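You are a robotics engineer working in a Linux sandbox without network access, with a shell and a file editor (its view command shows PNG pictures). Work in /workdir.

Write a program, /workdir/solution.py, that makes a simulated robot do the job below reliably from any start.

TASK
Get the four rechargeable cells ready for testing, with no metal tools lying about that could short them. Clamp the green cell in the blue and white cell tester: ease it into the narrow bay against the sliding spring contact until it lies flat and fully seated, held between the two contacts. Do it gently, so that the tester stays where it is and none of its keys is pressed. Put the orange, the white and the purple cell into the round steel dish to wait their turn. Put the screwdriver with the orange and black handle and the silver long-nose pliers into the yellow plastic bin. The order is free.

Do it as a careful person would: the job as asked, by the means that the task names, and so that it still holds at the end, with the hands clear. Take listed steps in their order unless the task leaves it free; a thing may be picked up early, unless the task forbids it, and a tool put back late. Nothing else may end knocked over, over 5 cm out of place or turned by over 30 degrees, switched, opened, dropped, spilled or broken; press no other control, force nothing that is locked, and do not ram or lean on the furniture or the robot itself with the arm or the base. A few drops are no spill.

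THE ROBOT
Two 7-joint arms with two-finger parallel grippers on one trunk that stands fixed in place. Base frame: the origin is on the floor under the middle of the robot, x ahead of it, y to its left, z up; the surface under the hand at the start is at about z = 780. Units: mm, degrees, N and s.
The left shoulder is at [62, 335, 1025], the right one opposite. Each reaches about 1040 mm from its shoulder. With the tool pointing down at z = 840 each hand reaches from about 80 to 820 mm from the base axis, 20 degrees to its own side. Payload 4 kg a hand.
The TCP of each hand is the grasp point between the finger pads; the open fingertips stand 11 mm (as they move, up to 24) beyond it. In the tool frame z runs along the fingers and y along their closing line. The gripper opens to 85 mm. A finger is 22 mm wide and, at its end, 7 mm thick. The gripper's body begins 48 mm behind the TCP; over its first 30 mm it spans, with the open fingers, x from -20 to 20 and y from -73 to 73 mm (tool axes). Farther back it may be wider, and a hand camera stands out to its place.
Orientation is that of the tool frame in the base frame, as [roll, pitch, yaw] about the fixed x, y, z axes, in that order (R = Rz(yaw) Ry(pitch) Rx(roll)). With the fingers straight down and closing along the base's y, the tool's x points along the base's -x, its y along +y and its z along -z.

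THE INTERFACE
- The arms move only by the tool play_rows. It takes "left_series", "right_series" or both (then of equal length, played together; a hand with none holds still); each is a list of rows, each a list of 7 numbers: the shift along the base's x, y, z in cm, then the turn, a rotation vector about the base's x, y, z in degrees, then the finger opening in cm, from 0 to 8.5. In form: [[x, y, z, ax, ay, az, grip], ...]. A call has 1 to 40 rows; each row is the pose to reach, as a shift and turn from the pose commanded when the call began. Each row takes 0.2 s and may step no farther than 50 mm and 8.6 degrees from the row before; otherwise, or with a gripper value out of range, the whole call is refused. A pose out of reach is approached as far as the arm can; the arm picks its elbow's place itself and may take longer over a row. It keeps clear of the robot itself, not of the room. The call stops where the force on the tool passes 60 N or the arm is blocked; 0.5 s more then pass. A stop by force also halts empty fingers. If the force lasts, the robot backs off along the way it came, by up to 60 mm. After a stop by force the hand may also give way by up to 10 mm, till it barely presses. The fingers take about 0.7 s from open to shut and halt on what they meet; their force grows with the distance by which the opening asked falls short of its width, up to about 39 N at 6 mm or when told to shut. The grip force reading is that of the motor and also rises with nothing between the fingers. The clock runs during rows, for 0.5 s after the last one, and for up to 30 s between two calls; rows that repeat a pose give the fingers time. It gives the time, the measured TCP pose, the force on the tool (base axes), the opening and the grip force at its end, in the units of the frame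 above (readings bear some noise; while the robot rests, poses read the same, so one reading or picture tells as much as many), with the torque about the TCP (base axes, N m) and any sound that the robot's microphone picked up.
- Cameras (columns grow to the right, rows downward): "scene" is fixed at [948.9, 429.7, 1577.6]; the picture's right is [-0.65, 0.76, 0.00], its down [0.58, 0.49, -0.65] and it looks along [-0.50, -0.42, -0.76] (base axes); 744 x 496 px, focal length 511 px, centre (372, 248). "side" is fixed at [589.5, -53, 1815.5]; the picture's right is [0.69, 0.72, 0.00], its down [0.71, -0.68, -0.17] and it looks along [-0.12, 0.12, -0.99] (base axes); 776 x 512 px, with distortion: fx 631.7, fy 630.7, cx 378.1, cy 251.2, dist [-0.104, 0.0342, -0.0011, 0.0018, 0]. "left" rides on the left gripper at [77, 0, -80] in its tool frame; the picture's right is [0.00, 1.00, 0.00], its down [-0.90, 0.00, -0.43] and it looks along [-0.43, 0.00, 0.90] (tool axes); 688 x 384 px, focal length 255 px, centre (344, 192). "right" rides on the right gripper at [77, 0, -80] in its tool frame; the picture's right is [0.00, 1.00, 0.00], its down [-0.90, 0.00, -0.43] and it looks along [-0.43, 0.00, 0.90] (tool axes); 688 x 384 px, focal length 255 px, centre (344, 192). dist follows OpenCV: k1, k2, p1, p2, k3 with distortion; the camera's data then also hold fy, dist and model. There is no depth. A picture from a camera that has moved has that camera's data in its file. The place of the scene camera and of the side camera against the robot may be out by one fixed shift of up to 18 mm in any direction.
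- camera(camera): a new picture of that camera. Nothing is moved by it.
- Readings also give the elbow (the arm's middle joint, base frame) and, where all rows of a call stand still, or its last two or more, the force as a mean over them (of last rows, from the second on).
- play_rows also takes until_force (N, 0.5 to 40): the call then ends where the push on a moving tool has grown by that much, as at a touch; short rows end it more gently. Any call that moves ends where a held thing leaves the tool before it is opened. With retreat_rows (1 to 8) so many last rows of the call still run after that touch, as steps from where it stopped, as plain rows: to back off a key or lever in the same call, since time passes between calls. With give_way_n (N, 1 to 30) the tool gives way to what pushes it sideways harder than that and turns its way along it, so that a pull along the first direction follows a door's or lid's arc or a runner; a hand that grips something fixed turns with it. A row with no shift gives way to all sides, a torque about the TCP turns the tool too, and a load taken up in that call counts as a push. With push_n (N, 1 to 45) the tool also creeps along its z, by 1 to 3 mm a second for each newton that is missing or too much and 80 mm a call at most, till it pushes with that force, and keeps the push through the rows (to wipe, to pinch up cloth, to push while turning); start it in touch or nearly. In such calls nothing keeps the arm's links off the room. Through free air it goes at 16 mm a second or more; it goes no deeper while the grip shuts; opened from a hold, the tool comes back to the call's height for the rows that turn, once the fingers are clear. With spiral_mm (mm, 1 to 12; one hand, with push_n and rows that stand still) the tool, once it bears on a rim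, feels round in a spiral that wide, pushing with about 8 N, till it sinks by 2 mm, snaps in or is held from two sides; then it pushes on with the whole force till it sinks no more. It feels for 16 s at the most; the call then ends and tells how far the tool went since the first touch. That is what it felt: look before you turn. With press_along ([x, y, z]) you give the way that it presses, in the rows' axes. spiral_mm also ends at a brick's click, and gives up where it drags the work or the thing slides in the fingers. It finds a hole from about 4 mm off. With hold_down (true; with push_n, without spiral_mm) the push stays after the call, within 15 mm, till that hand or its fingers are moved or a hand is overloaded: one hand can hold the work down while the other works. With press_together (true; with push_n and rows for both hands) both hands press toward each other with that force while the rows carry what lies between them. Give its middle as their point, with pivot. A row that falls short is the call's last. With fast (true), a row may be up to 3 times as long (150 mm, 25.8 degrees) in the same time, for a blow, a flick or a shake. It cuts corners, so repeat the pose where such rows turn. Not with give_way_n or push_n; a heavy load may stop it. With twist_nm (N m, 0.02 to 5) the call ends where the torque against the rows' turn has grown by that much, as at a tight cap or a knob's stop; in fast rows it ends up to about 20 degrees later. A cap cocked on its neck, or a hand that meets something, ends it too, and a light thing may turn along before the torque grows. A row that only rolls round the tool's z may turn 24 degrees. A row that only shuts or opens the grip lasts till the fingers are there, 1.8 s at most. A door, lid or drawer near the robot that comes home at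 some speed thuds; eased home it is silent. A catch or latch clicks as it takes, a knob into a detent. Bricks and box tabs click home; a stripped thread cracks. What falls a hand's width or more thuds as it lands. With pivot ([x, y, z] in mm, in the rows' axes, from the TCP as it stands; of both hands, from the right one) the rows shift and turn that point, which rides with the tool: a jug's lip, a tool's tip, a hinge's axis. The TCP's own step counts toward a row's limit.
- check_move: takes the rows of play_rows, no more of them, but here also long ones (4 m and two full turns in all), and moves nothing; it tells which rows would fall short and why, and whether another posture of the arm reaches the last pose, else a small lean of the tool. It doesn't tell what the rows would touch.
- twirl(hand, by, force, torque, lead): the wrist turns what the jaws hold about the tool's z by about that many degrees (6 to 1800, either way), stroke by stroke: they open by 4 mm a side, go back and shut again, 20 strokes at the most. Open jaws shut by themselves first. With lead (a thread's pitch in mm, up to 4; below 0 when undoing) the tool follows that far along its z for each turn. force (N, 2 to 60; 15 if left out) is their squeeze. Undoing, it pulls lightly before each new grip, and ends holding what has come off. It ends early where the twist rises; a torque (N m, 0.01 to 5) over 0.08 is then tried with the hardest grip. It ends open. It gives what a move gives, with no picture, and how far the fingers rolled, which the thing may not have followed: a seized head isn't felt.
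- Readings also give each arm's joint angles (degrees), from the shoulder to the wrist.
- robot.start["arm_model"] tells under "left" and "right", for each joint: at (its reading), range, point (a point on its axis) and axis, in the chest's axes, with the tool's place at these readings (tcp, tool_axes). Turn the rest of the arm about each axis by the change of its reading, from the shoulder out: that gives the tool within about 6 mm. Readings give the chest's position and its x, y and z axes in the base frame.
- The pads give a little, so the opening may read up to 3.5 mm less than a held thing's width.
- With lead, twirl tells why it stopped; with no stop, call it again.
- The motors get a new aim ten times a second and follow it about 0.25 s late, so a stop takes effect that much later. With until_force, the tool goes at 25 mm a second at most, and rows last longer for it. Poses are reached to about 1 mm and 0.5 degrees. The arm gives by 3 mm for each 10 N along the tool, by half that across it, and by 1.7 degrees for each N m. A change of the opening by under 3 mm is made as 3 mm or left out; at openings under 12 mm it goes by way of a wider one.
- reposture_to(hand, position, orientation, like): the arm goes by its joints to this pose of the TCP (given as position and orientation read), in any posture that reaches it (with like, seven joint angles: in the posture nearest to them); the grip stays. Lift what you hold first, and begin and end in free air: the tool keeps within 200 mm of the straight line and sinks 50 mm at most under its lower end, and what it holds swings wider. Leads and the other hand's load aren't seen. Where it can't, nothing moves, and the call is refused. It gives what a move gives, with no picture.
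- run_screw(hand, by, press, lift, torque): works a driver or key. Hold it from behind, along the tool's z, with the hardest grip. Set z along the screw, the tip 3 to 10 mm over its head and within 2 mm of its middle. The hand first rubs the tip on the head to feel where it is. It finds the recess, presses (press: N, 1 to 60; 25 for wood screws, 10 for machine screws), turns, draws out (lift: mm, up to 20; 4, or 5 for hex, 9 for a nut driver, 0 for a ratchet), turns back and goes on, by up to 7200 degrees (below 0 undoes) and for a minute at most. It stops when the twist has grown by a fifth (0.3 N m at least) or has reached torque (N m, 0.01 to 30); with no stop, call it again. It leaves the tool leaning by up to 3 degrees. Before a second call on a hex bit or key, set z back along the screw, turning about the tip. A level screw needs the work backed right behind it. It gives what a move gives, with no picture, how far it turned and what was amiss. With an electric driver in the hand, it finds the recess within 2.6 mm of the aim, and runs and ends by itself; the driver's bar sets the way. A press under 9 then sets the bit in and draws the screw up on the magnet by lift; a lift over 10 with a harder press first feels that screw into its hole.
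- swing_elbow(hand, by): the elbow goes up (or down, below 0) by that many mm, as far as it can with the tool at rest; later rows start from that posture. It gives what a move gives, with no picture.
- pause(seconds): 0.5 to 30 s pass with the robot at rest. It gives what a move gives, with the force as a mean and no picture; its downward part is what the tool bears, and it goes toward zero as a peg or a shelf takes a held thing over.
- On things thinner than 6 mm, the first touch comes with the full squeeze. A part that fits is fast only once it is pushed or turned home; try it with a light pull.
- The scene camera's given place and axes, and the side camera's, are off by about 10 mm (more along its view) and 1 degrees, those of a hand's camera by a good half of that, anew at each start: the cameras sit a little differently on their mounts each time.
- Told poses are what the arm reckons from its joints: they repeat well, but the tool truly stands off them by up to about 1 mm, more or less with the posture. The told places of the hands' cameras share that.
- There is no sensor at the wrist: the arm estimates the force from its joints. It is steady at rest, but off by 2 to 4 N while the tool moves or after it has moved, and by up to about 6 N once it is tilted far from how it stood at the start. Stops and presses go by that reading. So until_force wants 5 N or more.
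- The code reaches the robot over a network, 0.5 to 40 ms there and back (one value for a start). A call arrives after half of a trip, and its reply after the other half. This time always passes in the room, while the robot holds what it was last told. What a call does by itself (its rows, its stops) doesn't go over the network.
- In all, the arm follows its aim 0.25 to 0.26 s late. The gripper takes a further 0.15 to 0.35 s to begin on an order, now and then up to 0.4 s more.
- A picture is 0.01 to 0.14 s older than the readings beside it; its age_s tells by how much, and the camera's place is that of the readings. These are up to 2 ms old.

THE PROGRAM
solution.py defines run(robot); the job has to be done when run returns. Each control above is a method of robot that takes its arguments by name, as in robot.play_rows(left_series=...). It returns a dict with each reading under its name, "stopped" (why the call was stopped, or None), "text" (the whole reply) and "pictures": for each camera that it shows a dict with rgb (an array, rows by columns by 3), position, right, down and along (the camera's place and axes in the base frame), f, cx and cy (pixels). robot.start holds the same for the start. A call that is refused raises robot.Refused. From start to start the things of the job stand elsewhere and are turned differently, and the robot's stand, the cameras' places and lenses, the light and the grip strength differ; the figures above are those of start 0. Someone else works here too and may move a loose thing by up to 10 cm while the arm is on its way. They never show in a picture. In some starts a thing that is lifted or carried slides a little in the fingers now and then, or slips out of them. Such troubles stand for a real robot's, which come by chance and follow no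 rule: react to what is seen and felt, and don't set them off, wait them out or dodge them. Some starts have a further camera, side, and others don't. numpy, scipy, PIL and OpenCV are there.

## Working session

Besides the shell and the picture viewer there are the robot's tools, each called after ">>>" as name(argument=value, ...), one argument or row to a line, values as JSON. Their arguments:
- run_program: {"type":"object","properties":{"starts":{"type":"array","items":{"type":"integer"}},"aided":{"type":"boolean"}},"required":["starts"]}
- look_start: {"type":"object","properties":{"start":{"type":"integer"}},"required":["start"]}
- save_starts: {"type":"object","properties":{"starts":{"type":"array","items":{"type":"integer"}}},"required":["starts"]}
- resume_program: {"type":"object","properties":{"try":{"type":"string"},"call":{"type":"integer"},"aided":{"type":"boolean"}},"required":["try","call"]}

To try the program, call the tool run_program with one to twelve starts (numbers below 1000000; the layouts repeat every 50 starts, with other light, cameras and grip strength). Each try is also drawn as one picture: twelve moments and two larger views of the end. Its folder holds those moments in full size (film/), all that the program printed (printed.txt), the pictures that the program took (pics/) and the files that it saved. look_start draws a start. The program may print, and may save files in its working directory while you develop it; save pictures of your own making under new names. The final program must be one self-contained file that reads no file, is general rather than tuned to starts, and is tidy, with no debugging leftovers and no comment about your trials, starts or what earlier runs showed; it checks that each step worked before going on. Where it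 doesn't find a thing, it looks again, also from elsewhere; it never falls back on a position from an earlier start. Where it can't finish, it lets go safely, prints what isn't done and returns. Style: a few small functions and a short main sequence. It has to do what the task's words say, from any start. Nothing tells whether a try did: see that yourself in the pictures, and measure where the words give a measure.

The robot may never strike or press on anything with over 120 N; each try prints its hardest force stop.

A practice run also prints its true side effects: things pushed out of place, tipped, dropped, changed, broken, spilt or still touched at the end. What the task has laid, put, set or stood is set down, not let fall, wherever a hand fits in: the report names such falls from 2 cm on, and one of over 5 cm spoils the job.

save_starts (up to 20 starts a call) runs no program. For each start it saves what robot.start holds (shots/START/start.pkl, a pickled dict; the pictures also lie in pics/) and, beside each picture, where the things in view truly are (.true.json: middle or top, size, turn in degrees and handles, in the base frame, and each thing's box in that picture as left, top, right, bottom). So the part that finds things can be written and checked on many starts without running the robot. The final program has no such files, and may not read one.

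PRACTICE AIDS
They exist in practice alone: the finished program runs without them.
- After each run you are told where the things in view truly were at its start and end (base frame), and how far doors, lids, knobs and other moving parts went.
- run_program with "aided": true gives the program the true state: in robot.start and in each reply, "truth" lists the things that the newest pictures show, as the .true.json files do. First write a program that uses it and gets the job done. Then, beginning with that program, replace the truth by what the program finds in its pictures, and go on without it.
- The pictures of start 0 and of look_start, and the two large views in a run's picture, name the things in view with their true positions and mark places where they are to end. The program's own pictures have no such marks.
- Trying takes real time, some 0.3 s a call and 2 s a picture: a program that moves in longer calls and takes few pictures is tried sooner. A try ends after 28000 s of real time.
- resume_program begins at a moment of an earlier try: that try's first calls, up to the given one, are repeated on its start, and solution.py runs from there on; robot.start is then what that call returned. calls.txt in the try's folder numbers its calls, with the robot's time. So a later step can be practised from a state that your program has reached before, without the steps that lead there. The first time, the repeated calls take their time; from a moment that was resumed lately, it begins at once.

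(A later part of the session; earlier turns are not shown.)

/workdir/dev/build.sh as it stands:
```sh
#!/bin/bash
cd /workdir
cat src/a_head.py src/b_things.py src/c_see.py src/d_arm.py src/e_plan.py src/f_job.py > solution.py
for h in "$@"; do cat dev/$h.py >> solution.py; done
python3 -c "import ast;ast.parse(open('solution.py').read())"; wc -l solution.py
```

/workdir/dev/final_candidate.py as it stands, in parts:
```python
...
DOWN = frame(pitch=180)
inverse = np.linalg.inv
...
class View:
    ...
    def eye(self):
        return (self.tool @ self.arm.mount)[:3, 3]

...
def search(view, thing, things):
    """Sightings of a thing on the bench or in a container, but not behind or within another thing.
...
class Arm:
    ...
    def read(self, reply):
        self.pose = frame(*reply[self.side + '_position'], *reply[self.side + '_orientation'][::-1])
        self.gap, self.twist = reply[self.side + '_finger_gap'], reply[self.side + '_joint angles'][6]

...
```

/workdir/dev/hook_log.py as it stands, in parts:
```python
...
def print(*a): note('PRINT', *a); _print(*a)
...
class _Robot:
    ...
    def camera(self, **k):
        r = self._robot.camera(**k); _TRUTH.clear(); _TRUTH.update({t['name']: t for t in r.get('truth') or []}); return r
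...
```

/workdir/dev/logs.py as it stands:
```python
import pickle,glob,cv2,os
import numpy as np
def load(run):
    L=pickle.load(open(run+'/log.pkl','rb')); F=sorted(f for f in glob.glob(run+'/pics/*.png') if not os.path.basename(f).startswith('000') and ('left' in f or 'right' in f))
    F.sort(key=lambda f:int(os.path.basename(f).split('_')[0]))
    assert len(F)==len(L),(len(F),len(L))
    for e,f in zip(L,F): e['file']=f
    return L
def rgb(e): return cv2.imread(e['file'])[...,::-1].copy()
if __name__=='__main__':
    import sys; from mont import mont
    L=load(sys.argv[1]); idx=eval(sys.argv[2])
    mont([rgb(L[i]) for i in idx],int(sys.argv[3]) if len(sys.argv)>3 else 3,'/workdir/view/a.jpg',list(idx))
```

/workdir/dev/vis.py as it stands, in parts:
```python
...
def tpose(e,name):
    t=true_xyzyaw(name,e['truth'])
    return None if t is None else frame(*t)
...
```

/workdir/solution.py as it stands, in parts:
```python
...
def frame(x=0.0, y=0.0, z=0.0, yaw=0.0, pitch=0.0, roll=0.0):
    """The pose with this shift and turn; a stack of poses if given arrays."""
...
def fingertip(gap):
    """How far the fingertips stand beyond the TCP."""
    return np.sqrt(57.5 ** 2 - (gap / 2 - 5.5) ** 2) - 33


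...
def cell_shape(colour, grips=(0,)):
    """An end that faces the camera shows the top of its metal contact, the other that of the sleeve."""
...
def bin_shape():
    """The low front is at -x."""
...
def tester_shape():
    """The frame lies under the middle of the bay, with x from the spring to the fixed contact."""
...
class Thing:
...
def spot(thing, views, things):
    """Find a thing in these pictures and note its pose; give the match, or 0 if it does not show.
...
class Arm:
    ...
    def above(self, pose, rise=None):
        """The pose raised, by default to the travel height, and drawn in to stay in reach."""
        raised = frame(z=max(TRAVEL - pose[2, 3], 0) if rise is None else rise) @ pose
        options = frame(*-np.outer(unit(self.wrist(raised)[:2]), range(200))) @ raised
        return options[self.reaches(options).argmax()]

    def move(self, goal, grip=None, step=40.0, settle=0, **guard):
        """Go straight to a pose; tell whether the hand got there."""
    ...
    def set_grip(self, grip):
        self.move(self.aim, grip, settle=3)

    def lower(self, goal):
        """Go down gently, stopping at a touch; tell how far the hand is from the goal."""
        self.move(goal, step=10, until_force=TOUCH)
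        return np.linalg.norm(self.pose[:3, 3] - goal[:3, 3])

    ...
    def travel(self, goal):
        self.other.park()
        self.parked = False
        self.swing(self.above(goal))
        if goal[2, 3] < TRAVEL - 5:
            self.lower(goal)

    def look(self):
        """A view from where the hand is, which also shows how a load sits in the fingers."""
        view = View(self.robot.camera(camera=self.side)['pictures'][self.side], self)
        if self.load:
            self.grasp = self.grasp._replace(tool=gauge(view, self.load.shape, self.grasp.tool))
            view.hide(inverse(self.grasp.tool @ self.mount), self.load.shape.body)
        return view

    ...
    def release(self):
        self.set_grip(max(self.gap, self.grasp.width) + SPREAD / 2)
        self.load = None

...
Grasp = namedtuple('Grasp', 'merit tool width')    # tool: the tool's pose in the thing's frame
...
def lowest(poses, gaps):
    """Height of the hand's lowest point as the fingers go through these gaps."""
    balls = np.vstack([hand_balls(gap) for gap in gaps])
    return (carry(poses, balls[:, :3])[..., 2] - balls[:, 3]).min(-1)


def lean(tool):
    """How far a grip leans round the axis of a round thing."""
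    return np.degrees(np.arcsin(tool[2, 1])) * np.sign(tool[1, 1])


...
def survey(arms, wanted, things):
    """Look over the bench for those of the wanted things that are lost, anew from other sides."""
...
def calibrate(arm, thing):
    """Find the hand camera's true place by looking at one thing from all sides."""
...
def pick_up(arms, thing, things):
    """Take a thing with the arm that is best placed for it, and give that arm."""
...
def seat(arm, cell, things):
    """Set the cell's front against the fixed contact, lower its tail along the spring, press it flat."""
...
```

```bash
cd /workdir/dev; cat > stn.py <<'EOF'
import sys,glob,re,pickle,numpy as np
from vis import *
for run in sorted(r for q in sys.argv[1].split('|') for r in glob.glob('/workdir/runs/'+q)):
    try: L=pickle.load(open(run+'/log.pkl','rb'))
    except Exception: continue
    lines=open(run+'/log.txt').read().split('\n')
    st=[l for l in lines if re.search(r'seat/move/follow',l)][:6]
    pr=[l for l in lines if re.search(r'press/move/follow',l)][:6]
    if len(st)<6 or len(pr)<6: continue
    num=lambda l:[np.array(x.split(),float) for x in re.findall(r'\[([^\]]*)\]',l)]
    a=[i for i,e in enumerate(L) if 'seat/approach' in e['tag']]; b=[i for i,e in enumerate(L) if 'check_seat' in e['tag']]
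    a=[i for i in a if i<b[0]]
    TA,TB=tpose(L[a[-1]],'tester'),tpose(L[b[1]],'tester'); t=inverse(TA)@TB if TA is not None and TB is not None else np.eye(4)
    g=L[b[0]]['grasp'][1]; e=Rotation.from_matrix((g@DOWN)[:3,:3]).as_euler('xyz',degrees=True)
    c=L[a[-1]]['truth'].get('green rechargeable cell',{}); 
    f0=num(st[1])[1][2]
    print(run.split('/')[-1][:12].ljust(12),'yaw',c.get('yaw'),'pitch %3.0f'%e[1],'z',[round(float(num(l)[0][2])-800,1) for l in st[1:5]],'F',[round(num(l)[1][2]-f0) for l in st[2:5]],'press',[round(num(l)[1][2]) for l in (pr[1],pr[4])],'shift',np.round(t[:2,3],1),'n',len(b)//2)
EOF
python3 stn.py '03[6-9]_*|040_*|041_*|045_*' 2>&1 | tail -40
```

```text
036_start106 yaw 102.0 pitch  10 z [33.6, 31.3, 30.2, 30.0] F [1, 0, 0] press [8, 9] shift [0. 0.] n 1
036_start112 yaw -78.0 pitch   9 z [32.8, 29.7, 29.4, 29.5] F [0, -1, 0] press [4, 5] shift [ 1.  -0.2] n 1
036_start77  yaw 101.0 pitch   1 z [32.0, 29.6, 29.6, 28.9] F [0, -1, -2] press [5, 5] shift [0. 0.] n 1
036_start79  yaw -78.0 pitch   4 z [32.5, 29.6, 28.7, 28.8] F [1, 1, 1] press [6, 7] shift [ 0. -0.] n 1
036_start80  yaw 102.0 pitch  -0 z [31.7, 29.4, 29.3, 28.8] F [2, 1, 1] press [5, 4] shift [-1.   0.2] n 1
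036_start82  yaw -78.0 pitch   7 z [33.9, 31.9, 30.6, 30.6] F [0, 0, 1] press [15, 12] shift [ 1.  -0.2] n 3
036_start83  yaw -77.0 pitch   3 z [31.3, 29.3, 28.5, 28.7] F [-1, -4, -4] press [4, 4] shift [0. 0.] n 1
036_start84  yaw -78.0 pitch   7 z [34.3, 32.4, 30.0, 29.7] F [4, 2, 1] press [7, 8] shift [3.1 0.4] n 1
040_start100 yaw -78.0 pitch  -0 z [32.5, 32.2, 29.5, 29.5] F [4, 2, 3] press [6, 6] shift [0. 0.] n 1
040_start101 yaw 104.0 pitch   0 z [31.9, 29.6, 29.2, 28.9] F [0, -1, -1] press [6, 6] shift [0. 0.] n 1
040_start103 yaw 102.0 pitch  -0 z [32.1, 29.8, 29.0, 29.2] F [1, -1, -1] press [5, 5] shift [ 0. -0.] n 1
040_start116 yaw 102.0 pitch  15 z [32.7, 29.7, 30.0, 30.3] F [2, 4, 1] press [8, 7] shift [0. 0.] n 1
040_start124 yaw 102.0 pitch  -0 z [31.7, 30.2, 29.2, 29.3] F [2, 1, 2] press [4, 4] shift [-1.   0.2] n 1
040_start132 yaw -78.0 pitch  -0 z [32.2, 32.1, 28.9, 29.1] F [5, 0, 0] press [4, 5] shift [ 1.  -0.2] n 1
040_start62  yaw -78.0 pitch   5 z [32.4, 32.5, 28.7, 29.1] F [8, 2, 0] press [6, 8] shift [0. 0.] n 1
040_start82  yaw -78.0 pitch  -0 z [31.8, 32.2, 29.2, 29.3] F [6, 3, 3] press [6, 7] shift [0. 0.] n 1
041_start102 yaw -77.0 pitch  -0 z [32.1, 32.1, 28.7, 28.7] F [6, 0, 0] press [4, 4] shift [0. 0.] n 1
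041_start104 yaw -80.0 pitch  -0 z [31.9, 31.4, 29.2, 29.1] F [5, 0, -1] press [6, 7] shift [-1.   0.2] n 1
041_start105 yaw 102.0 pitch  -0 z [32.1, 29.9, 29.0, 29.2] F [2, 1, 2] press [7, 7] shift [0. 0.] n 1
041_start107 yaw 102.0 pitch   3 z [32.1, 29.7, 28.2, 28.2] F [2, 2, 0] press [5, 5] shift [0. 0.] n 1
041_start108 yaw -79.0 pitch  -0 z [31.6, 31.5, 29.1, 29.1] F [5, 0, 0] press [6, 6] shift [-1.   0.2] n 1
041_start109 yaw 102.0 pitch  -0 z [32.1, 30.3, 29.4, 29.5] F [2, 4, 3] press [9, 7] shift [0. 0.] n 1
041_start111 yaw -78.0 pitch  -0 z [31.8, 32.2, 29.2, 29.4] F [7, 1, 1] press [6, 8] shift [ 1.  -0.2] n 1
041_start113 yaw -79.0 pitch  -0 z [31.6, 32.2, 29.0, 29.3] F [4, 0, 0] press [5, 4] shift [0. 0.] n 1
045_start36  yaw -77.0 pitch  -0 z [32.3, 32.5, 28.8, 28.7] F [6, 0, 2] press [4, 2] shift [ 1.  -0.2] n 1
045_start47  yaw -78.0 pitch   7 z [32.0, 32.6, 29.4, 29.3] F [7, 2, 2] press [4, 6] shift [1.2 0.8] n 1
045_start49  yaw -78.0 pitch  12 z [33.0, 30.2, 30.0, 29.8] F [3, 1, 1] press [19, 27] shift [ 0. -0.] n 2
```

```bash
cd /workdir; grep -A4 -h "^METHODS" runs/017_start20/solution.py runs/018_start20/solution.py | cut -c1-220; for r in runs/00[3-9]* runs/01[0-6]*; do awk '/^def seat/,/^def [a-z_]*\(/{if(/^def /&&!/^def seat/)exit; print}' $r/solution.py >/dev/null; python3 - "$r" <<'EOF'
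import sys,re,hashlib
s=open(sys.argv[1]+'/solution.py').read()
m=re.search(r'^def seat.*?(?=^def )',s,re.S|re.M)
if m: print(sys.argv[1], hashlib.md5(m.group(0).encode()).hexdigest()[:6], m.group(0).split('\n')[1].strip()[:110])
EOF
done | awk '!s[$2]++'; grep -n "seat/approach" runs/045_start49/log.txt | head -8 | cut -c1-90
```

```text
METHODS = {'t13': lambda o: [(-2 + min(o, 0), 14, 13), (0.5 + o, 14, 13), (0.75 + o, 11.85, 6.5), (1 + o, 9.7, 0)],
           't7': lambda o: [(-2 + min(o, 0), 17, 7), (0.5 + o, 17, 7), (0.75 + o, 12, 7), (1 + o, 9.7, 0)],
           'flat': lambda o: [(o, 22, 0), (o, 15, 0), (o, 9.7, 0)]}
TRIALS = [(m, o, p) for p in (0, 1) for m, offs in (('t13', (0, -1, 1, -2)), ('flat', (0, -1, 1, -2, 2)), ('t7', (0, -1, 1, -2))) for o in offs]
--
METHODS = {'new': lambda o: [(-2 + o, 14, 13), (2 + o, 14, 13), (2.5 + o, 11.85, 6.5), (3 + o, 9.7, 0), (0.5 + o, 9.7, 0)],
           'far': lambda o: [(-2 + o, 14, 13), (3.5 + o, 14, 13), (4 + o, 11.85, 6.5), (4.5 + o, 9.7, 0), (0.5 + o, 9.7, 0)]}
TRIALS = [(m, o, p) for p in (0, 1) for m, offs in (('new', (0, -1, 1, -2, 2, -3)), ('far', (0, -1.5, 1.5, -3))) for o in offs]
runs/010_start0 5cc674 tester = cell.home
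runs/011_start1 030dcd tester = cell.home
runs/012_start11 59657f """Set the cell's front against the fixed contact, lower its tail along the spring, press it flat."""
337:LOOK 53 seat/approach/confirm/look
342:LOOK 54 seat/approach/confirm/look
431:LOOK 63 seat/approach/confirm/look
436:LOOK 64 seat/approach/confirm/look
```

```bash
cd /workdir; python3 - <<'EOF'
import pickle,glob,cv2,numpy as np,sys
sys.path.insert(0,'dev')
L=pickle.load(open('runs/045_start49/log.pkl','rb'))
P=sorted(glob.glob('runs/045_start49/pics/*.png')); print(len(P),len(L),P[:6])
a=[i for i,e in enumerate(L) if 'seat/approach' in e['tag']]; b=[i for i,e in enumerate(L) if 'check_seat' in e['tag']]
print(a,b)
off=len(P)-len(L)
ims=[cv2.imread(P[i+off]) for i in (a[1],b[0],b[1],b[-1])]
ims=[cv2.resize(i[90:330,204:484],None,fx=2.2,fy=2.2,interpolation=cv2.INTER_CUBIC) for i in ims]
cv2.imwrite('dev/view_seat49.png',np.vstack([np.hstack(ims[:2]),np.hstack(ims[2:])]))
EOF
grep -n camera runs/045_start49/calls.txt | sed -n '48,62p' | tr '\n' ';'
```

```text
75 71 ['runs/045_start49/pics/000_left.png', 'runs/045_start49/pics/000_right.png', 'runs/045_start49/pics/000_scene.png', 'runs/045_start49/pics/000_side.png', 'runs/045_start49/pics/005_left.png', 'runs/045_start49/pics/007_left.png']
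[53, 54, 63, 64] [55, 56, 65, 66]
158:158 390.0 s camera;160:160 395.4 s camera;166:166 404.1 s camera;170:170 417.0 s camera;172:172 423.2 s camera;180:180 433.7 s camera;182:182 435.3 s camera;184:184 440.6 s camera;206:206 476.7 s camera;211:211 493.5 s camera;216:216 502.9 s camera;218:218 508.0 s camera;225:225 516.3 s camera;233:233 549.7 s camera;235:235 556.0 s camera;
```

View /workdir/dev/view_seat49.png

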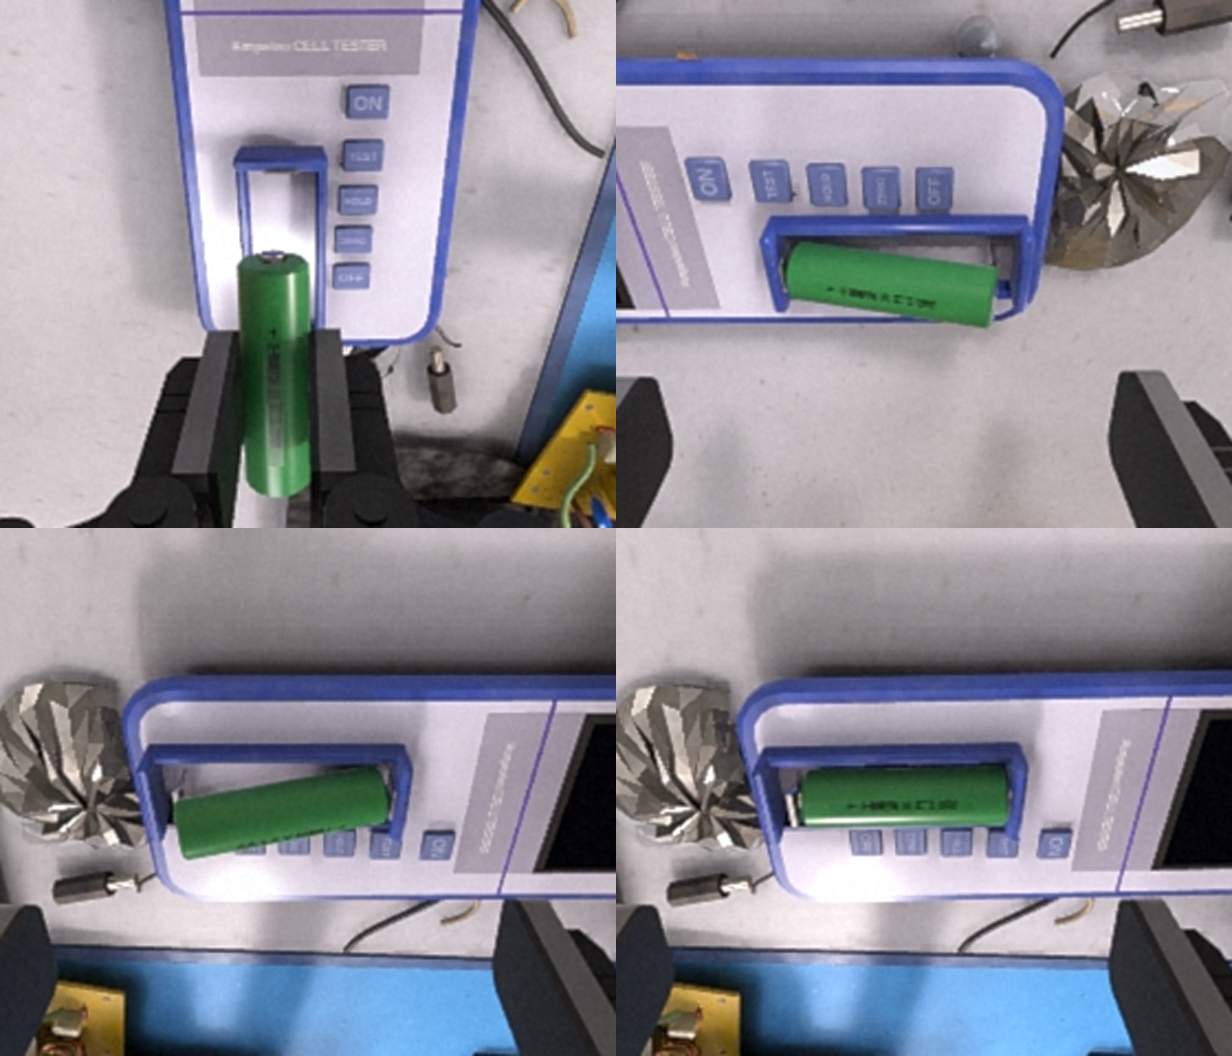

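```bash
cd /workdir; python3 - <<'EOF'
import re
for r in ('010_start0','011_start1'):
    s=open(f'runs/{r}/solution.py').read()
    m=re.search(r'^def seat.*?(?=^def )',s,re.S|re.M); print(r); print(m.group(0)[:1500])
EOF
```

```text
010_start0
def seat(arm, cell, things):
    tester = cell.home

    def tool(along, height, tilt):
        level = np.degrees(np.arcsin(arm.grasp.tool[2, 1])) * np.sign(arm.grasp.tool[1, 1])
        flip = 0 if arm.grasp.tool[0, 0] > 0 else 180
        return (tester.pose @ frame(along, 0, Tester.floor + height, pitch=tilt)
                @ frame(yaw=flip, roll=-level) @ frame(z=-Cell.axis) @ arm.grasp.tool)

    arm.travel(arm.above(tool(-2, 14, 13)))
    for rise in (None, 40):
        arm.lower(arm.above(tool(-2, 14, 13), rise))
        arm.check_hold()
        if not steady(arm, tester, things):
            raise Trouble('something has moved')
    arm.move(tool(-2, 40, 13))
    if arm.lower(tool(-2, 14, 13)) > 3:
        raise Trouble('the cell met something')
    arm.move(tool(0.5, 14, 13), step=1)
    for share in (0.5, 1):
        arm.move(tool(0.5 + share / 2, 14 - 4.3 * share, 13 - 13 * share), step=0.7)
    let_go(arm)
    arm.move(arm.above(arm.aim, 25), step=10)
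    arm.look()
    top = tester.pose @ frame(0, 0, Tester.floor + 14 + fingertip(0), yaw=180) @ DOWN
    arm.set_grip(0)
    arm.move(arm.above(top, 15))
    arm.move(arm.above(top, -2.5), step=3, settle=2)
    arm.move(arm.above(top, 40), step=15)
    arm.set_grip(85)
    arm.look()
    for yaw in (90, 270):
        arm.travel(tester.pose @ frame(0, 0, 210, yaw=yaw) @ DOWN)
        arm.move(tester.pose @ frame(0, 0, 75, yaw=yaw) @ frame(pitch=-15) @ DOWN)
        arm.look()



011_start1
def seat(arm, cell, things):
    tester = cell.home

    def tool(along, height, tilt):
        level = np.degrees(np.arcsin(arm.grasp.tool[2, 1])) * np.sign(arm.grasp.tool[1, 1])
        flip = 0 if arm.grasp.tool[0, 0] > 0 else 180
        return (tester.pose @ frame(along, 0, Tester.floor + height, pitch=tilt)
                @ frame(yaw=flip, roll=-level) @ frame(z=-Cell.axis) @ arm.grasp.tool)

    arm.travel(arm.above(tool(-2, 14, 13)))
    for rise in (None, 40):
        if rise: arm.lower(arm.above(tool(-2, 14, 13), rise))
        arm.check_hold()
        if not steady(arm, tester, things):
            raise Trouble('something has moved')
    arm.move(tool(-2, 40, 13))
    if arm.lower(tool(-2, 14, 13)) > 3:
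        raise Trouble('the cell met something')
    arm.move(tool(0.5, 14, 13), step=1)
    for share in (0.5, 1):
        arm.move(tool(0.5 + share / 2, 14 - 4.3 * share, 13 - 13 * share), step=0.7)
    let_go(arm)
    arm.move(arm.above(arm.aim, 25), step=10)
    arm.look()
    top = tester.pose @ frame(0, 0, Tester.floor + 14 + fingertip(0), yaw=180) @ DOWN
    arm.set_grip(0)
    arm.move(arm.above(top, 15))
    arm.move(arm.above(top, -2.5), step=3, settle=2)
    arm.move(arm.above(top, 40), step=15)
    arm.set_grip(85)
    arm.look()
    for yaw in (90, 270):
        arm.travel(tester.pose @ frame(0, 0, 75, yaw=yaw) @ frame(pitch=-10) @ DOWN)
        arm.look()
```

```bash
cd /workdir; grep -n "def plan_grasp" -B32 -A34 src/e_plan.py | cut -d- -f2- | cut -c1-130; grep -n "^def gauge" -A16 src/c_see.py
```

```text
# ---------------------------------------------------------------- planning

Grasp = namedtuple('Grasp', 'merit tool width')    # tool: the tool's pose in the thing's frame
Placing = namedtuple('Placing', 'merit thing tool')    # poses in the frame of the thing's home


def lowest(poses, gaps):
    """Height of the hand's lowest point as the fingers go through these gaps."""
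    balls = np.vstack([hand_balls(gap) for gap in gaps])
    return (carry(poses, balls[:, :3])[..., 2] - balls[:, 3]).min(-1)


def lean(tool):
    """How far a grip leans round the axis of a round thing."""
    return np.degrees(np.arcsin(tool[2, 1])) * np.sign(tool[1, 1])


def neighbours(thing, things, around, radius):
    return [other for other in things
            if other is not thing and other.pose is not None and apart(other.pose, around) < radius]


def repeats(tools, thing):
    """How often a tool pose like each of these has been tried with a thing."""
    return sum((apart(tools, tried) < 15) & (abs(tools - tried)[:, :3, :3].max((1, 2)) < 0.15) for tried in thing.tried)


30:def plan_grasp(arm, thing, things):
    """The best grip: deep, upright, in reach, clear of the other things and unlike those that failed."""
    shape, options = thing.shape, []
    around = neighbours(thing, things, thing.pose, 400)
    floor = thing.pose[2, 3] + min(1.2, shape.axis - shape.bite)
    for other in around:
        if other.clamps and other.encloses(thing.pose):
            around, floor = [each for each in around if each is not other], BENCH + other.shape.curb + 2
    leans = np.array([0, 3, 5, 7, 9, 12, 15, 20, 25, 32, 40])
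    leans = np.union1d(leans, -leans)
    flip, pitch, roll = grid((0, 180), leans, leans[abs(leans) < 30])
    for x, y, yaw, width in shape.grips:
        tools = thing.pose @ frame(x, y, shape.axis, yaw + flip, pitch, roll) @ DOWN
        tools = tools @ frame(z=shape.bite - fingertip(width))
        lost = np.maximum(floor - lowest(tools, (width, width + SPREAD)), 0) / -tools[:, 2, 2]
        tools = tools @ frame(z=-lost)
        room = clearance(tools, hand_balls(width + SPREAD), around)
        merit = (np.minimum(room, 8) + 2 * np.minimum(room - 2, 0) - 10 * (lost / shape.bite) ** 2
                 - abs(pitch) / 12 - abs(roll) * (0.1 if shape.round else width / 30) - np.hypot(x, y) / 20
                 - arm.strain(tools) - 2 * repeats(tools, thing))
        options.append(Grasp(merit.max(), inverse(thing.pose) @ tools[merit.argmax()], width))
    return max(options, key=lambda grasp: grasp.merit)


def plan_placing(arm, thing, grasp, things):
    """The best place in the thing's home: clear of the walls, and beside what lies there."""
    shape, home = thing.shape, thing.home
    contents = [other for other in neighbours(thing, things, home.pose, 115) if other.home is home]
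    taller = [other for other in neighbours(thing, things, home.pose, 300) if other.shape.axis > home.shape.axis]
    length, breadth = np.multiply(home.shape.room, 0.7)
    x, y, yaw = grid(np.linspace(-length, length, 21), np.linspace(-breadth, breadth, 17), range(0, 360, 10))
    places = home.pose @ frame(x, y, home.shape.floor, yaw)
    places = places[clearance(places, shape.body[::2], [home]) > 5]
    places = places[::1 + len(places) // 700]
    outward = apart(places @ frame(*shape.body[:, :3].mean(0)), home.pose)
244:def gauge(view, shape, tool):
245-    """The tool's pose in the frame of its load: as it was, unless the load has clearly slid or tilted."""
246-    def slid(values):
247-        return tool @ frame(values[0], 0, values[1], pitch=values[2])
248-
249-    def model(values, view):
250-        return inverse(slid(values) @ view.arm.mount)
251-
252-    _, unmoved = fit([view], shape, model, (3, 1, 2), ())
253-    values, match = fit([view], shape, model, (3, 1, 2), (10, 5, 2, 1))
254-    return slid(values) if match > max(0.72, unmoved + 0.3) else tool
255-
256-
257-def fit_mount(arm, thing, views):
258-    """Find how the camera sits on the hand, from views of one thing from several sides."""
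259-    def model(values, view):
260-        return inverse(view.tool @ arm.mount @ frame(*values[3:])) @ thing.pose @ frame(*values[:2], 0, values[2])
```

```bash
cd /workdir; cat > dev/hook_exp5.py <<'EOF'

# ======== seating experiment: grip offset and pitch
def run(robot):
    robot = _Robot(robot)
    left, right = arms = Arm(robot, 'left'), Arm(robot, 'right')
    left.other, right.other = right, left
    tester = Thing('tester', tester_shape()); cell = Thing('green cell', cell_shape('green'), home=tester); arm = right
    tub = Thing('bin', bin_shape())
    tr = lambda n: _TRUTH.get(n)
    def grip(x, pitch, bite=4):
        return frame(x, 0, 7 - bite, 180, pitch) @ DOWN @ frame(z=-fingertip(14))
    try:
        calibrate(right, tester); calibrate(left, tub)
        white = Thing('green cell', cell_shape('green'), home=tester)
        survey(arms, [cell], [tester, cell, tub])
        pick_up(arms, cell, [tester, cell, tub])
        SPOT = tester.pose @ frame(130, -5 + 75, 0)
        def to_spot(turn=0):
            t = arm.grasp.tool; t = frame(yaw=0 if t[0, 0] > 0 else 180) @ t
            S = SPOT @ frame(yaw=turn)
            arm.move(arm.above(arm.aim, 60), step=20); arm.move(arm.above(S @ t, 70)); arm.move(frame(z=1) @ S @ t, step=20); arm.load = None; arm.set_grip(26); arm.move(arm.above(arm.aim, 50), step=20)
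        arm.travel(arm.above(SPOT @ grip(0, 0))); to_spot(); pol = 0; turn = 0
        for k, (method, gx, gp, off, p) in enumerate(TRIALS):
            S = SPOT @ frame(yaw=-turn)
            if turn: arm.travel(arm.above(SPOT @ grip(0, 0)))
            arm.move(arm.above(S @ grip(0, 0), 50), grip=30, settle=1); cell.pose = S
            if not spot(cell, [arm.look()], []): _print('lost'); break
            S = cell.pose if (inverse(S) @ cell.pose)[0, 0] > 0 else cell.pose @ frame(yaw=180); t = grip(gx, gp)
            arm.move(arm.above(S @ t, 15)); arm.move(S @ t, step=8); arm.set_grip(0); arm.load, arm.grasp = cell, Grasp(0, t, 14); arm.move(arm.above(arm.aim, 70), step=20)
            def target(along, height, tilt):
                _, tool, width = arm.grasp
                pose = (frame(along + off, 0, 18 + height, pitch=tilt) @ frame(yaw=0 if tool[0, 0] > 0 else 180, roll=-lean(tool)) @ frame(z=-7) @ tool)
                return frame(z=max(23.8 - lowest(pose, [width]), 0)) @ pose
            way = METHODS[method]
            arm.move(arm.above(tester.pose @ target(*way[0]), 40)); spot(tester, [arm.look()], []); Tb = tester.pose; g = inverse(t) @ arm.grasp.tool; b0 = np.array(tr('cell tester bay')['top'])
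            arm.move(tester.pose @ target(way[0][0], 40, way[0][2])); arm.lower(tester.pose @ target(*way[0])); F = []; Z = []
            for w in way[1:]: arm.move(tester.pose @ target(*w), step=0.8); F.append(round(arm.reply['right_force'][2])); Z.append(round(float(arm.pose[2, 3] - arm.aim[2, 3]), 1))
            arm.move(arm.above(arm.aim, 1.2)); arm.release(); arm.move(arm.above(arm.aim, 25), step=10); robot.camera(camera='right'); c1 = tr('green rechargeable cell')
            arm.set_grip(0); PF = []
            for along in (7, -7):
                top = tester.pose @ frame(along, 0, 32 + fingertip(0), yaw=180) @ DOWN
                arm.move(arm.above(top, 12)); arm.move(arm.above(top, -3), step=3, settle=2); PF.append(round(arm.reply['right_force'][2])); arm.move(arm.above(top, 12), step=8)
            arm.move(arm.above(top, 45), grip=40, settle=3); spot(tester, [arm.look()], []); c = tr('green rechargeable cell'); b1 = np.array(tr('cell tester bay')['top'])
            ok = c['centre'][2] < 806.5
            _print(method, f'gx{gx} gp{gp} off{off} pol{pol}', 'OK' if ok else 'FAIL', int(c1['centre'][2] - 800), 'Z', Z, 'P', PF, 'shift', np.round(Tb[:3, :3].T @ (b1 - b0))[:2].astype(int), 'g', round(g[0, 3], 1))
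            P = tester.pose @ frame(z=18 if ok else c['centre'][2] - 787); t = grip(0, 0, 1.3 if ok else 3)
            for _ in range(3):
                arm.move(arm.above(P @ t, 25), grip=24, settle=2); arm.lower(P @ t); arm.set_grip(0); arm.move(arm.above(arm.aim, 20), step=5)
                if arm.gap > 10: break
            arm.load, arm.grasp = cell, Grasp(0, t, 14)
            nxt = TRIALS[min(k + 1, len(TRIALS) - 1)][4]; turn = 90 * (nxt != pol); pol = nxt
            to_spot(turn)
    except Exception: _print(_tb.format_exc()[-600:])
    open('log.txt', 'w').write('\n'.join(_OUT) + '\n')
METHODS = {'A': [(-2, 14, 13), (2.5, 14, 13), (3.5, 11, 9), (4, 9.7, 3), (0.5, 9.7, 3)]}
TRIALS = [('A', gx, gp, off, 0) for off in (0, -1) for gp in (12, -12, 6, 0) for gx in (0, -10)]
EOF
dev/build.sh tr hook_log hook_exp5; python3 - <<'EOF'
import sys; sys.path.insert(0,'/workdir')
import solution as s, numpy as np
t=s.frame(-10,0,3,180,12)@s.DOWN@s.frame(z=-s.fingertip(14)); print(np.round(t,2))
print(np.round(s.frame(yaw=180)@s.DOWN,1))
EOF
```

```text
1152 solution.py
[[  0.98  -0.     0.21 -15.09]
 [ -0.    -1.    -0.     0.  ]
 [  0.21  -0.    -0.98  26.95]
 [  0.     0.     0.     1.  ]]
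[[ 1. -0. -0.  0.]
 [-0. -1.  0.  0.]
 [-0.  0. -1.  0.]
 [ 0.  0.  0.  1.]]
```

>>> run_program(
  starts=[49],
  aided=true,
)

```text
start 49: the program ran to its end; ended at 847 s after 634 calls; force stops 0; side effects: none; picture: runs/047_start49/film.png
truly, at the start (base frame, mm): green rechargeable cell middle [339.0, -31.0, 787.0], turned -41.0 degrees; cell tester bay top [464.0, -207.0, 798.0], turned -78.0 degrees; orange rechargeable cell middle [369.0, -145.0, 787.0], turned -25.0 degrees; steel parts dish middle [627.0, 143.0, 801.0], turned -178.0 degrees; white rechargeable cell middle [650.0, -150.0, 787.0], turned -90.0 degrees; purple rechargeable cell middle [459.0, -117.0, 787.0], turned 97.0 degrees; cross screwdriver middle [521.0, -49.0, 795.0], turned 174.0 degrees; hardware bin middle [385.0, 115.0, 842.0], turned -90.0 degrees; long-nose pliers middle [747.0, -44.0, 783.0], turned -78.0 degrees; inlet wire middle [364.0, -343.0, 817.0]; mains fan rotor middle [323.0, -303.0, 800.0], turned to -0.0 degrees (shut 0.0, open 360.0); earth wire middle [375.0, -333.0, 806.0]; tester off button middle [458.0, -229.0, 800.0], slid to -0.0 (shut 0.0, open 2.0); shielding bag with spare parts middle [406.0, -229.0, 786.0], turned -90.0 degrees; tester zero button middle [470.0, -226.0, 800.0], slid to -0.0 (shut 0.0, open 2.0); brown live wire middle [362.0, -346.0, 806.0]
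truly, at the end (base frame, mm): green rechargeable cell middle [574.0, -112.0, 787.0], turned -77.0 degrees; cell tester bay top [453.0, -202.0, 798.0], turned -80.0 degrees; orange rechargeable cell middle [369.0, -145.0, 787.0], turned -25.0 degrees; steel parts dish middle [627.0, 143.0, 801.0], turned -178.0 degrees; white rechargeable cell middle [650.0, -150.0, 787.0], turned -90.0 degrees; purple rechargeable cell middle [459.0, -117.0, 787.0], turned 97.0 degrees; cross screwdriver middle [521.0, -49.0, 795.0], turned 174.0 degrees; hardware bin middle [385.0, 115.0, 842.0], turned -90.0 degrees; long-nose pliers middle [747.0, -44.0, 783.0], turned -78.0 degrees; blue and white cell tester middle [494.0, -205.0, 795.0], turned -91.0 degrees; tester on button middle [498.0, -216.0, 800.0], slid to -0.0 (shut 0.0, open 2.0); tester test button middle [484.0, -218.0, 800.0], slid to -0.0 (shut 0.0, open 2.0); lid middle [621.0, -246.0, 806.0], turned -90.0 degrees; flux tub middle [621.0, -246.0, 794.0], turned -90.0 degrees; tester hold button middle [471.0, -219.0, 800.0], slid to -0.0 (shut 0.0, open 2.0); yellow wire offcut middle [498.0, -241.0, 781.0]
truly, parts that move: mains fan rotor turns from 0 (shut) to 360 (open) degrees: -0 at the start, -0 to -0 on the way, -0 at the end; tester off button slides from 0 (shut) to 2 (open) mm: -0 at the start, -0 to -0 on the way, -0 at the end; tester zero button slides from 0 (shut) to 2 (open) mm: -0 at the start, -0 to -0 on the way, -0 at the end; tester hold button slides from 0 (shut) to 2 (open) mm: -0 at the start, -0 to -0 on the way, -0 at the end; tester test button slides from 0 (shut) to 2 (open) mm: -0 at the start, -0 to -0 on the way, -0 at the end; tester on button slides from 0 (shut) to 2 (open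) mm: -0 at the start, -0 to -0 on the way, -0 at the end; tester spring contact slides from 0 (shut) to 4 (open) mm: -0 at the start, -0 to 1.1 on the way, -0 at the end; pliers handle turns from 0 (shut) to 28 (open) degrees: -0 at the start, -0 to -0 on the way, -0 at the end
A gx0 gp12 off0 pol0 OK 10 Z [-0.4, 3.2, 0.8, 0.5] P [5, 6] shift [0 0] g 0.0
A gx-10 gp12 off0 pol0 OK 9 Z [-0.2, 3.1, 0.9, 0.6] P [6, 4] shift [-1  0] g -0.0
A gx0 gp-12 off0 pol0 OK 11 Z [0.5, 1.2, 0.7, 0.9] P [5, 6] shift [1 0] g -0.0
A gx-10 gp-12 off0 pol0 OK 10 Z [-0.1, 3.1, 0.8, 0.8] P [6, 5] shift [0 0] g 0.0
A gx0 gp6 off0 pol0 FAIL 10 Z [-0.3, 2.8, 3.5, 3.4] P [19, 24] shift [2 1] g -0.0
A gx-10 gp6 off0 pol0 OK 8 Z [-0.0, 3.1, 0.2, 0.1] P [6, 5] shift [-1  0] g 0.0
A gx0 gp0 off0 pol0 OK 9 Z [-0.5, 3.2, 0.4, 0.3] P [9, 8] shift [0 0] g 0.0
A gx-10 gp0 off0 pol0 OK 8 Z [-0.9, 2.7, 0.2, 0.1] P [7, 7] shift [ 0 -1] g 0.0
A gx0 gp12 off-1 pol0 OK 10 Z [-1.1, 2.4, 0.5, 0.5] P [8, 8] shift [-2  0] g 0.0
A gx-10 gp12 off-1 pol0 OK 10 Z [-0.1, 2.3, 0.5, 0.3] P [7, 6] shift [-1  0] g -0.0
A gx0 gp-12 off-1 pol0 FAIL 10 Z [0.5, 1.1, 2.7, 2.9] P [22, 28] shift [4 0] g -0.0
A gx-10 gp-12 off-1 pol0 OK 13 Z [-0.6, 2.2, 2.5, 2.7] P [7, 8] shift [0 0] g 0.0
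A gx0 gp6 off-1 pol0 FAIL 10 Z [-1.1, 1.8, 0.8, 1.0] P [20, 25] shift [0 0] g -0.0
A gx-10 gp6 off-1 pol0 OK 9 Z [-0.9, 2.2, 0.1, 0.3] P [7, 8] shift [-1  0] g 0.0
A gx0 gp0 off-1 pol0 OK 10 Z [-1.1, 2.2, 0.3, 0.2] P [6, 8] shift [ 0 -1] g 0.0
A gx-10 gp0 off-1 pol0 OK 9 Z [-1.2, 2.4, 3.7, 0.2] P [7, 8] shift [0 0] g 0.0
```

```bash
cd /workdir; sed -i '/^METHODS/,$d' dev/hook_exp5.py; cat >> dev/hook_exp5.py <<'EOF'
METHODS = {'A': [(-2, 14, 13), (2.5, 14, 13), (3.5, 11, 9), (4, 9.7, 3), (0.5, 9.7, 3)],
           'S': [(-2, 14, 13), (2, 14, 13), (2.5, 10.5, 8), (3, 9.4, 2), (0.5, 9.4, 2)]}
TRIALS = [(m, -10, gp, off, p) for p in (0, 1) for gp, off in ((12, 1.5), (-12, -1.5), (6, -2), (0, -2), (-6, 0), (20, 0), (-20, 0)) for m in 'AS']
EOF
sed -i 's/SPOT = tester.pose @ frame(130, -5 + 75, 0)/SPOT = tester.pose @ frame(100, 75, 0)/' dev/hook_exp5.py; dev/build.sh tr hook_log hook_exp5
```

```text
1153 solution.py
```

>>> run_program(
  starts=[47],
  aided=true,
)

```text
start 47: the program ran to its end; ended at 1374 s after 1069 calls; force stops 0; side effects: none; picture: runs/048_start47/film.png
truly, at the start (base frame, mm): green rechargeable cell middle [308.0, -2.0, 787.0], turned -12.0 degrees; cell tester bay top [414.0, -157.0, 798.0], turned -78.0 degrees; orange rechargeable cell middle [272.0, -76.0, 787.0], turned 54.0 degrees; steel parts dish middle [570.0, 160.0, 801.0], turned -90.0 degrees; white rechargeable cell middle [595.0, -114.0, 787.0], turned -170.0 degrees; purple rechargeable cell middle [370.0, -60.0, 787.0], turned -90.0 degrees; cross screwdriver middle [530.0, 50.0, 795.0], turned -4.0 degrees; hardware bin middle [335.0, 165.0, 842.0], turned -90.0 degrees; long-nose pliers middle [729.0, 154.0, 783.0], turned -4.0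 degrees; tester spring contact middle [390.0, -162.0, 804.0], slid to -0.0 (shut 0.0, open 4.0); tester zero button middle [420.0, -176.0, 800.0], slid to -0.0 (shut 0.0, open 2.0); tester off button middle [408.0, -179.0, 800.0], slid to -0.0 (shut 0.0, open 2.0); tester hold button middle [432.0, -175.0, 800.0], slid to -0.0 (shut 0.0, open 2.0); tester test button middle [445.0, -173.0, 800.0], slid to -0.0 (shut 0.0, open 2.0); tester on button middle [459.0, -171.0, 800.0], slid to -0.0 (shut 0.0, open 2.0); blue and white cell tester middle [455.0, -160.0, 795.0], turned -90.0 degrees
truly, at the end (base frame, mm): green rechargeable cell middle [497.0, -62.0, 787.0], turned 101.0 degrees; cell tester bay top [390.0, -156.0, 798.0], turned -78.0 degrees; orange rechargeable cell middle [272.0, -76.0, 787.0], turned 54.0 degrees; steel parts dish middle [570.0, 160.0, 801.0], turned -90.0 degrees; white rechargeable cell middle [595.0, -114.0, 787.0], turned -170.0 degrees; purple rechargeable cell middle [370.0, -60.0, 787.0], turned -90.0 degrees; cross screwdriver middle [530.0, 50.0, 795.0], turned -4.0 degrees; hardware bin middle [335.0, 165.0, 842.0], turned -90.0 degrees; long-nose pliers middle [729.0, 154.0, 783.0], turned -4.0 degrees; blue and white cell tester middle [431.0, -157.0, 795.0], turned -90.0 degrees; tester on button middle [435.0, -169.0, 800.0], slid to -0.0 (shut 0.0, open 2.0); tester test button middle [421.0, -171.0, 800.0], slid to -0.0 (shut 0.0, open 2.0); tester hold button middle [408.0, -173.0, 800.0], slid to -0.0 (shut 0.0, open 2.0); yellow wire offcut middle [448.0, -191.0, 781.0]; lid middle [571.0, -197.0, 806.0], turned -90.0 degrees; tester zero button middle [396.0, -174.0, 800.0], slid to -0.0 (shut 0.0, open 2.0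)
truly, parts that move: tester spring contact slides from 0 (shut) to 4 (open) mm: -0 at the start, -0 to 1.3 on the way, -0 at the end; tester zero button slides from 0 (shut) to 2 (open) mm: -0 at the start, -0 to -0 on the way, -0 at the end; tester off button slides from 0 (shut) to 2 (open) mm: -0 at the start, -0 to -0 on the way, -0 at the end; tester hold button slides from 0 (shut) to 2 (open) mm: -0 at the start, -0 to -0 on the way, -0 at the end; tester test button slides from 0 (shut) to 2 (open) mm: -0 at the start, -0 to -0 on the way, -0 at the end; tester on button slides from 0 (shut) to 2 (open) mm: -0 at the start, -0 to -0 on the way, -0 at the end; pliers handle turns from 0 (shut) to 28 (open) degrees: -0 at the start, -0 to -0 on the way, -0 at the end; alcohol spray trigger turns from 0 (shut) to 20 (open) degrees: -0 at the start, -0 to -0 on the way, -0 at the end
A gx-10 gp12 off1.5 pol0 OK 10 Z [-0.0, 2.9, 0.8, 0.7] P [6, 5] shift [1 0] g -0.0
S gx-10 gp12 off1.5 pol0 OK 10 Z [-0.2, 0.1, 0.6, 0.9] P [4, 4] shift [1 1] g -0.0
A gx-10 gp-12 off-1.5 pol0 OK 11 Z [-0.2, 2.6, 0.9, 0.7] P [4, 5] shift [-1 -1] g 0.0
S gx-10 gp-12 off-1.5 pol0 OK 11 Z [-0.3, 3.0, 0.7, 0.8] P [4, 4] shift [-2 -1] g 0.0
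A gx-10 gp6 off-2 pol0 OK 8 Z [-0.4, 2.7, 0.3, 0.3] P [5, 4] shift [-2 -1] g 0.0
S gx-10 gp6 off-2 pol0 OK 8 Z [-0.0, -0.1, 0.6, 0.3] P [3, 4] shift [-1  0] g 0.0
A gx-10 gp0 off-2 pol0 OK 8 Z [-0.3, 2.8, 0.4, 0.5] P [5, 4] shift [-2  0] g 0.0
S gx-10 gp0 off-2 pol0 OK 9 Z [-0.1, 1.0, 0.1, 0.4] P [5, 3] shift [0 0] g 0.0
A gx-10 gp-6 off0 pol0 OK 9 Z [-0.1, 2.8, 0.6, 0.4] P [4, 4] shift [0 0] g 0.0
S gx-10 gp-6 off0 pol0 OK 9 Z [-0.7, 0.8, 0.6, 0.5] P [5, 6] shift [0 0] g 0.0
A gx-10 gp20 off0 pol0 OK 10 Z [-0.5, 3.7, 0.8, 1.0] P [4, 3] shift [ 1 -1] g -0.0
S gx-10 gp20 off0 pol0 OK 10 Z [-0.3, 0.1, 1.1, 1.1] P [6, 4] shift [1 1] g -0.0
A gx-10 gp-20 off0 pol0 OK 11 Z [-0.3, 2.3, 1.3, 1.2] P [5, 5] shift [-1 -1] g -0.0
S gx-10 gp-20 off0 pol0 OK 11 Z [-0.5, 1.2, 1.0, 1.2] P [4, 5] shift [0 0] g -0.0
A gx-10 gp12 off1.5 pol1 OK 9 Z [0.1, 0.1, 1.1, 0.8] P [4, 5] shift [0 1] g -0.0
S gx-10 gp12 off1.5 pol1 OK 9 Z [0.2, 0.2, 1.0, 0.7] P [4, 4] shift [1 0] g -0.0
A gx-10 gp-12 off-1.5 pol1 OK 9 Z [-0.0, 1.2, 1.1, 1.1] P [4, 5] shift [-1 -1] g 0.0
S gx-10 gp-12 off-1.5 pol1 OK 9 Z [-0.3, 1.2, 0.9, 0.7] P [9, 5] shift [0 1] g 0.0
A gx-10 gp6 off-2 pol1 OK 9 Z [-0.6, 0.4, 0.5, 0.4] P [5, 5] shift [-3  1] g 0.0
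S gx-10 gp6 off-2 pol1 OK 9 Z [-0.0, 0.0, 0.3, 0.4] P [4, 5] shift [-1  0] g 0.0
A gx-10 gp0 off-2 pol1 OK 9 Z [-0.7, 0.0, 0.2, 0.5] P [4, 4] shift [-2  0] g 0.0
S gx-10 gp0 off-2 pol1 OK 8 Z [-0.3, 0.0, 0.5, 0.6] P [5, 4] shift [-1  0] g 0.0
A gx-10 gp-6 off0 pol1 OK 10 Z [-0.4, 0.2, 0.8, 0.6] P [5, 4] shift [0 0] g 0.0
S gx-10 gp-6 off0 pol1 OK 9 Z [-0.1, 0.6, 0.5, 0.8] P [5, 5] shift [0 0] g 0.0
A gx-10 gp20 off0 pol1 OK 9 Z [-0.5, 0.2, 0.9, 1.0] P [6, 6] shift [0 0] g -0.0
S gx-10 gp20 off0 pol1 OK 9 Z [-0.3, 0.6, 1.1, 1.3] P [4, 4] shift [-1  0] g -0.0
A gx-10 gp-20 off0 pol1 OK 8 Z [-0.5, 1.4, 1.1, 1.3] P [7, 4] shift [ 0 -1] g -0.0
S gx-10 gp-20 off0 pol1 OK 8 Z [-0.5, 1.3, 0.9, 0.9] P [6, 4] shift [0 0] g -0.0
```

```bash
cd /workdir; sed -i '/^TRIALS/,$d' dev/hook_exp5.py; cat >> dev/hook_exp5.py <<'EOF'
TRIALS = [('S', -10, gp, off, p) for p in (0, 1) for gp, off in ((12, -1), (6, 2.5), (-12, -2.5), (6, -1), (0, 2.5), (0, -3), (12, 2), (12, -2.5), (-6, 1), (6, 0))]
EOF
sed -i 's/SPOT = tester.pose @ frame(100, 75, 0)/SPOT = tester.pose @ frame(130, 70, 0)/' dev/hook_exp5.py; dev/build.sh tr hook_log hook_exp5; grep -n "symmetry" src/*.py | cut -c1-170
```

```text
1153 solution.py
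src/b_things.py:18:    symmetry: float = 360    # turned by this much, it looks the same
src/b_things.py:54:                 grips=[(x, 0, 0, 14) for x in grips], bite=4, round=True, symmetry=180)
src/b_things.py:104:                 round=True, symmetry=1, floor=14, room=(60, 60))
src/c_see.py:226:        return pose @ frame(yaw=round(turn / thing.shape.symmetry) * thing.shape.symmetry)
```

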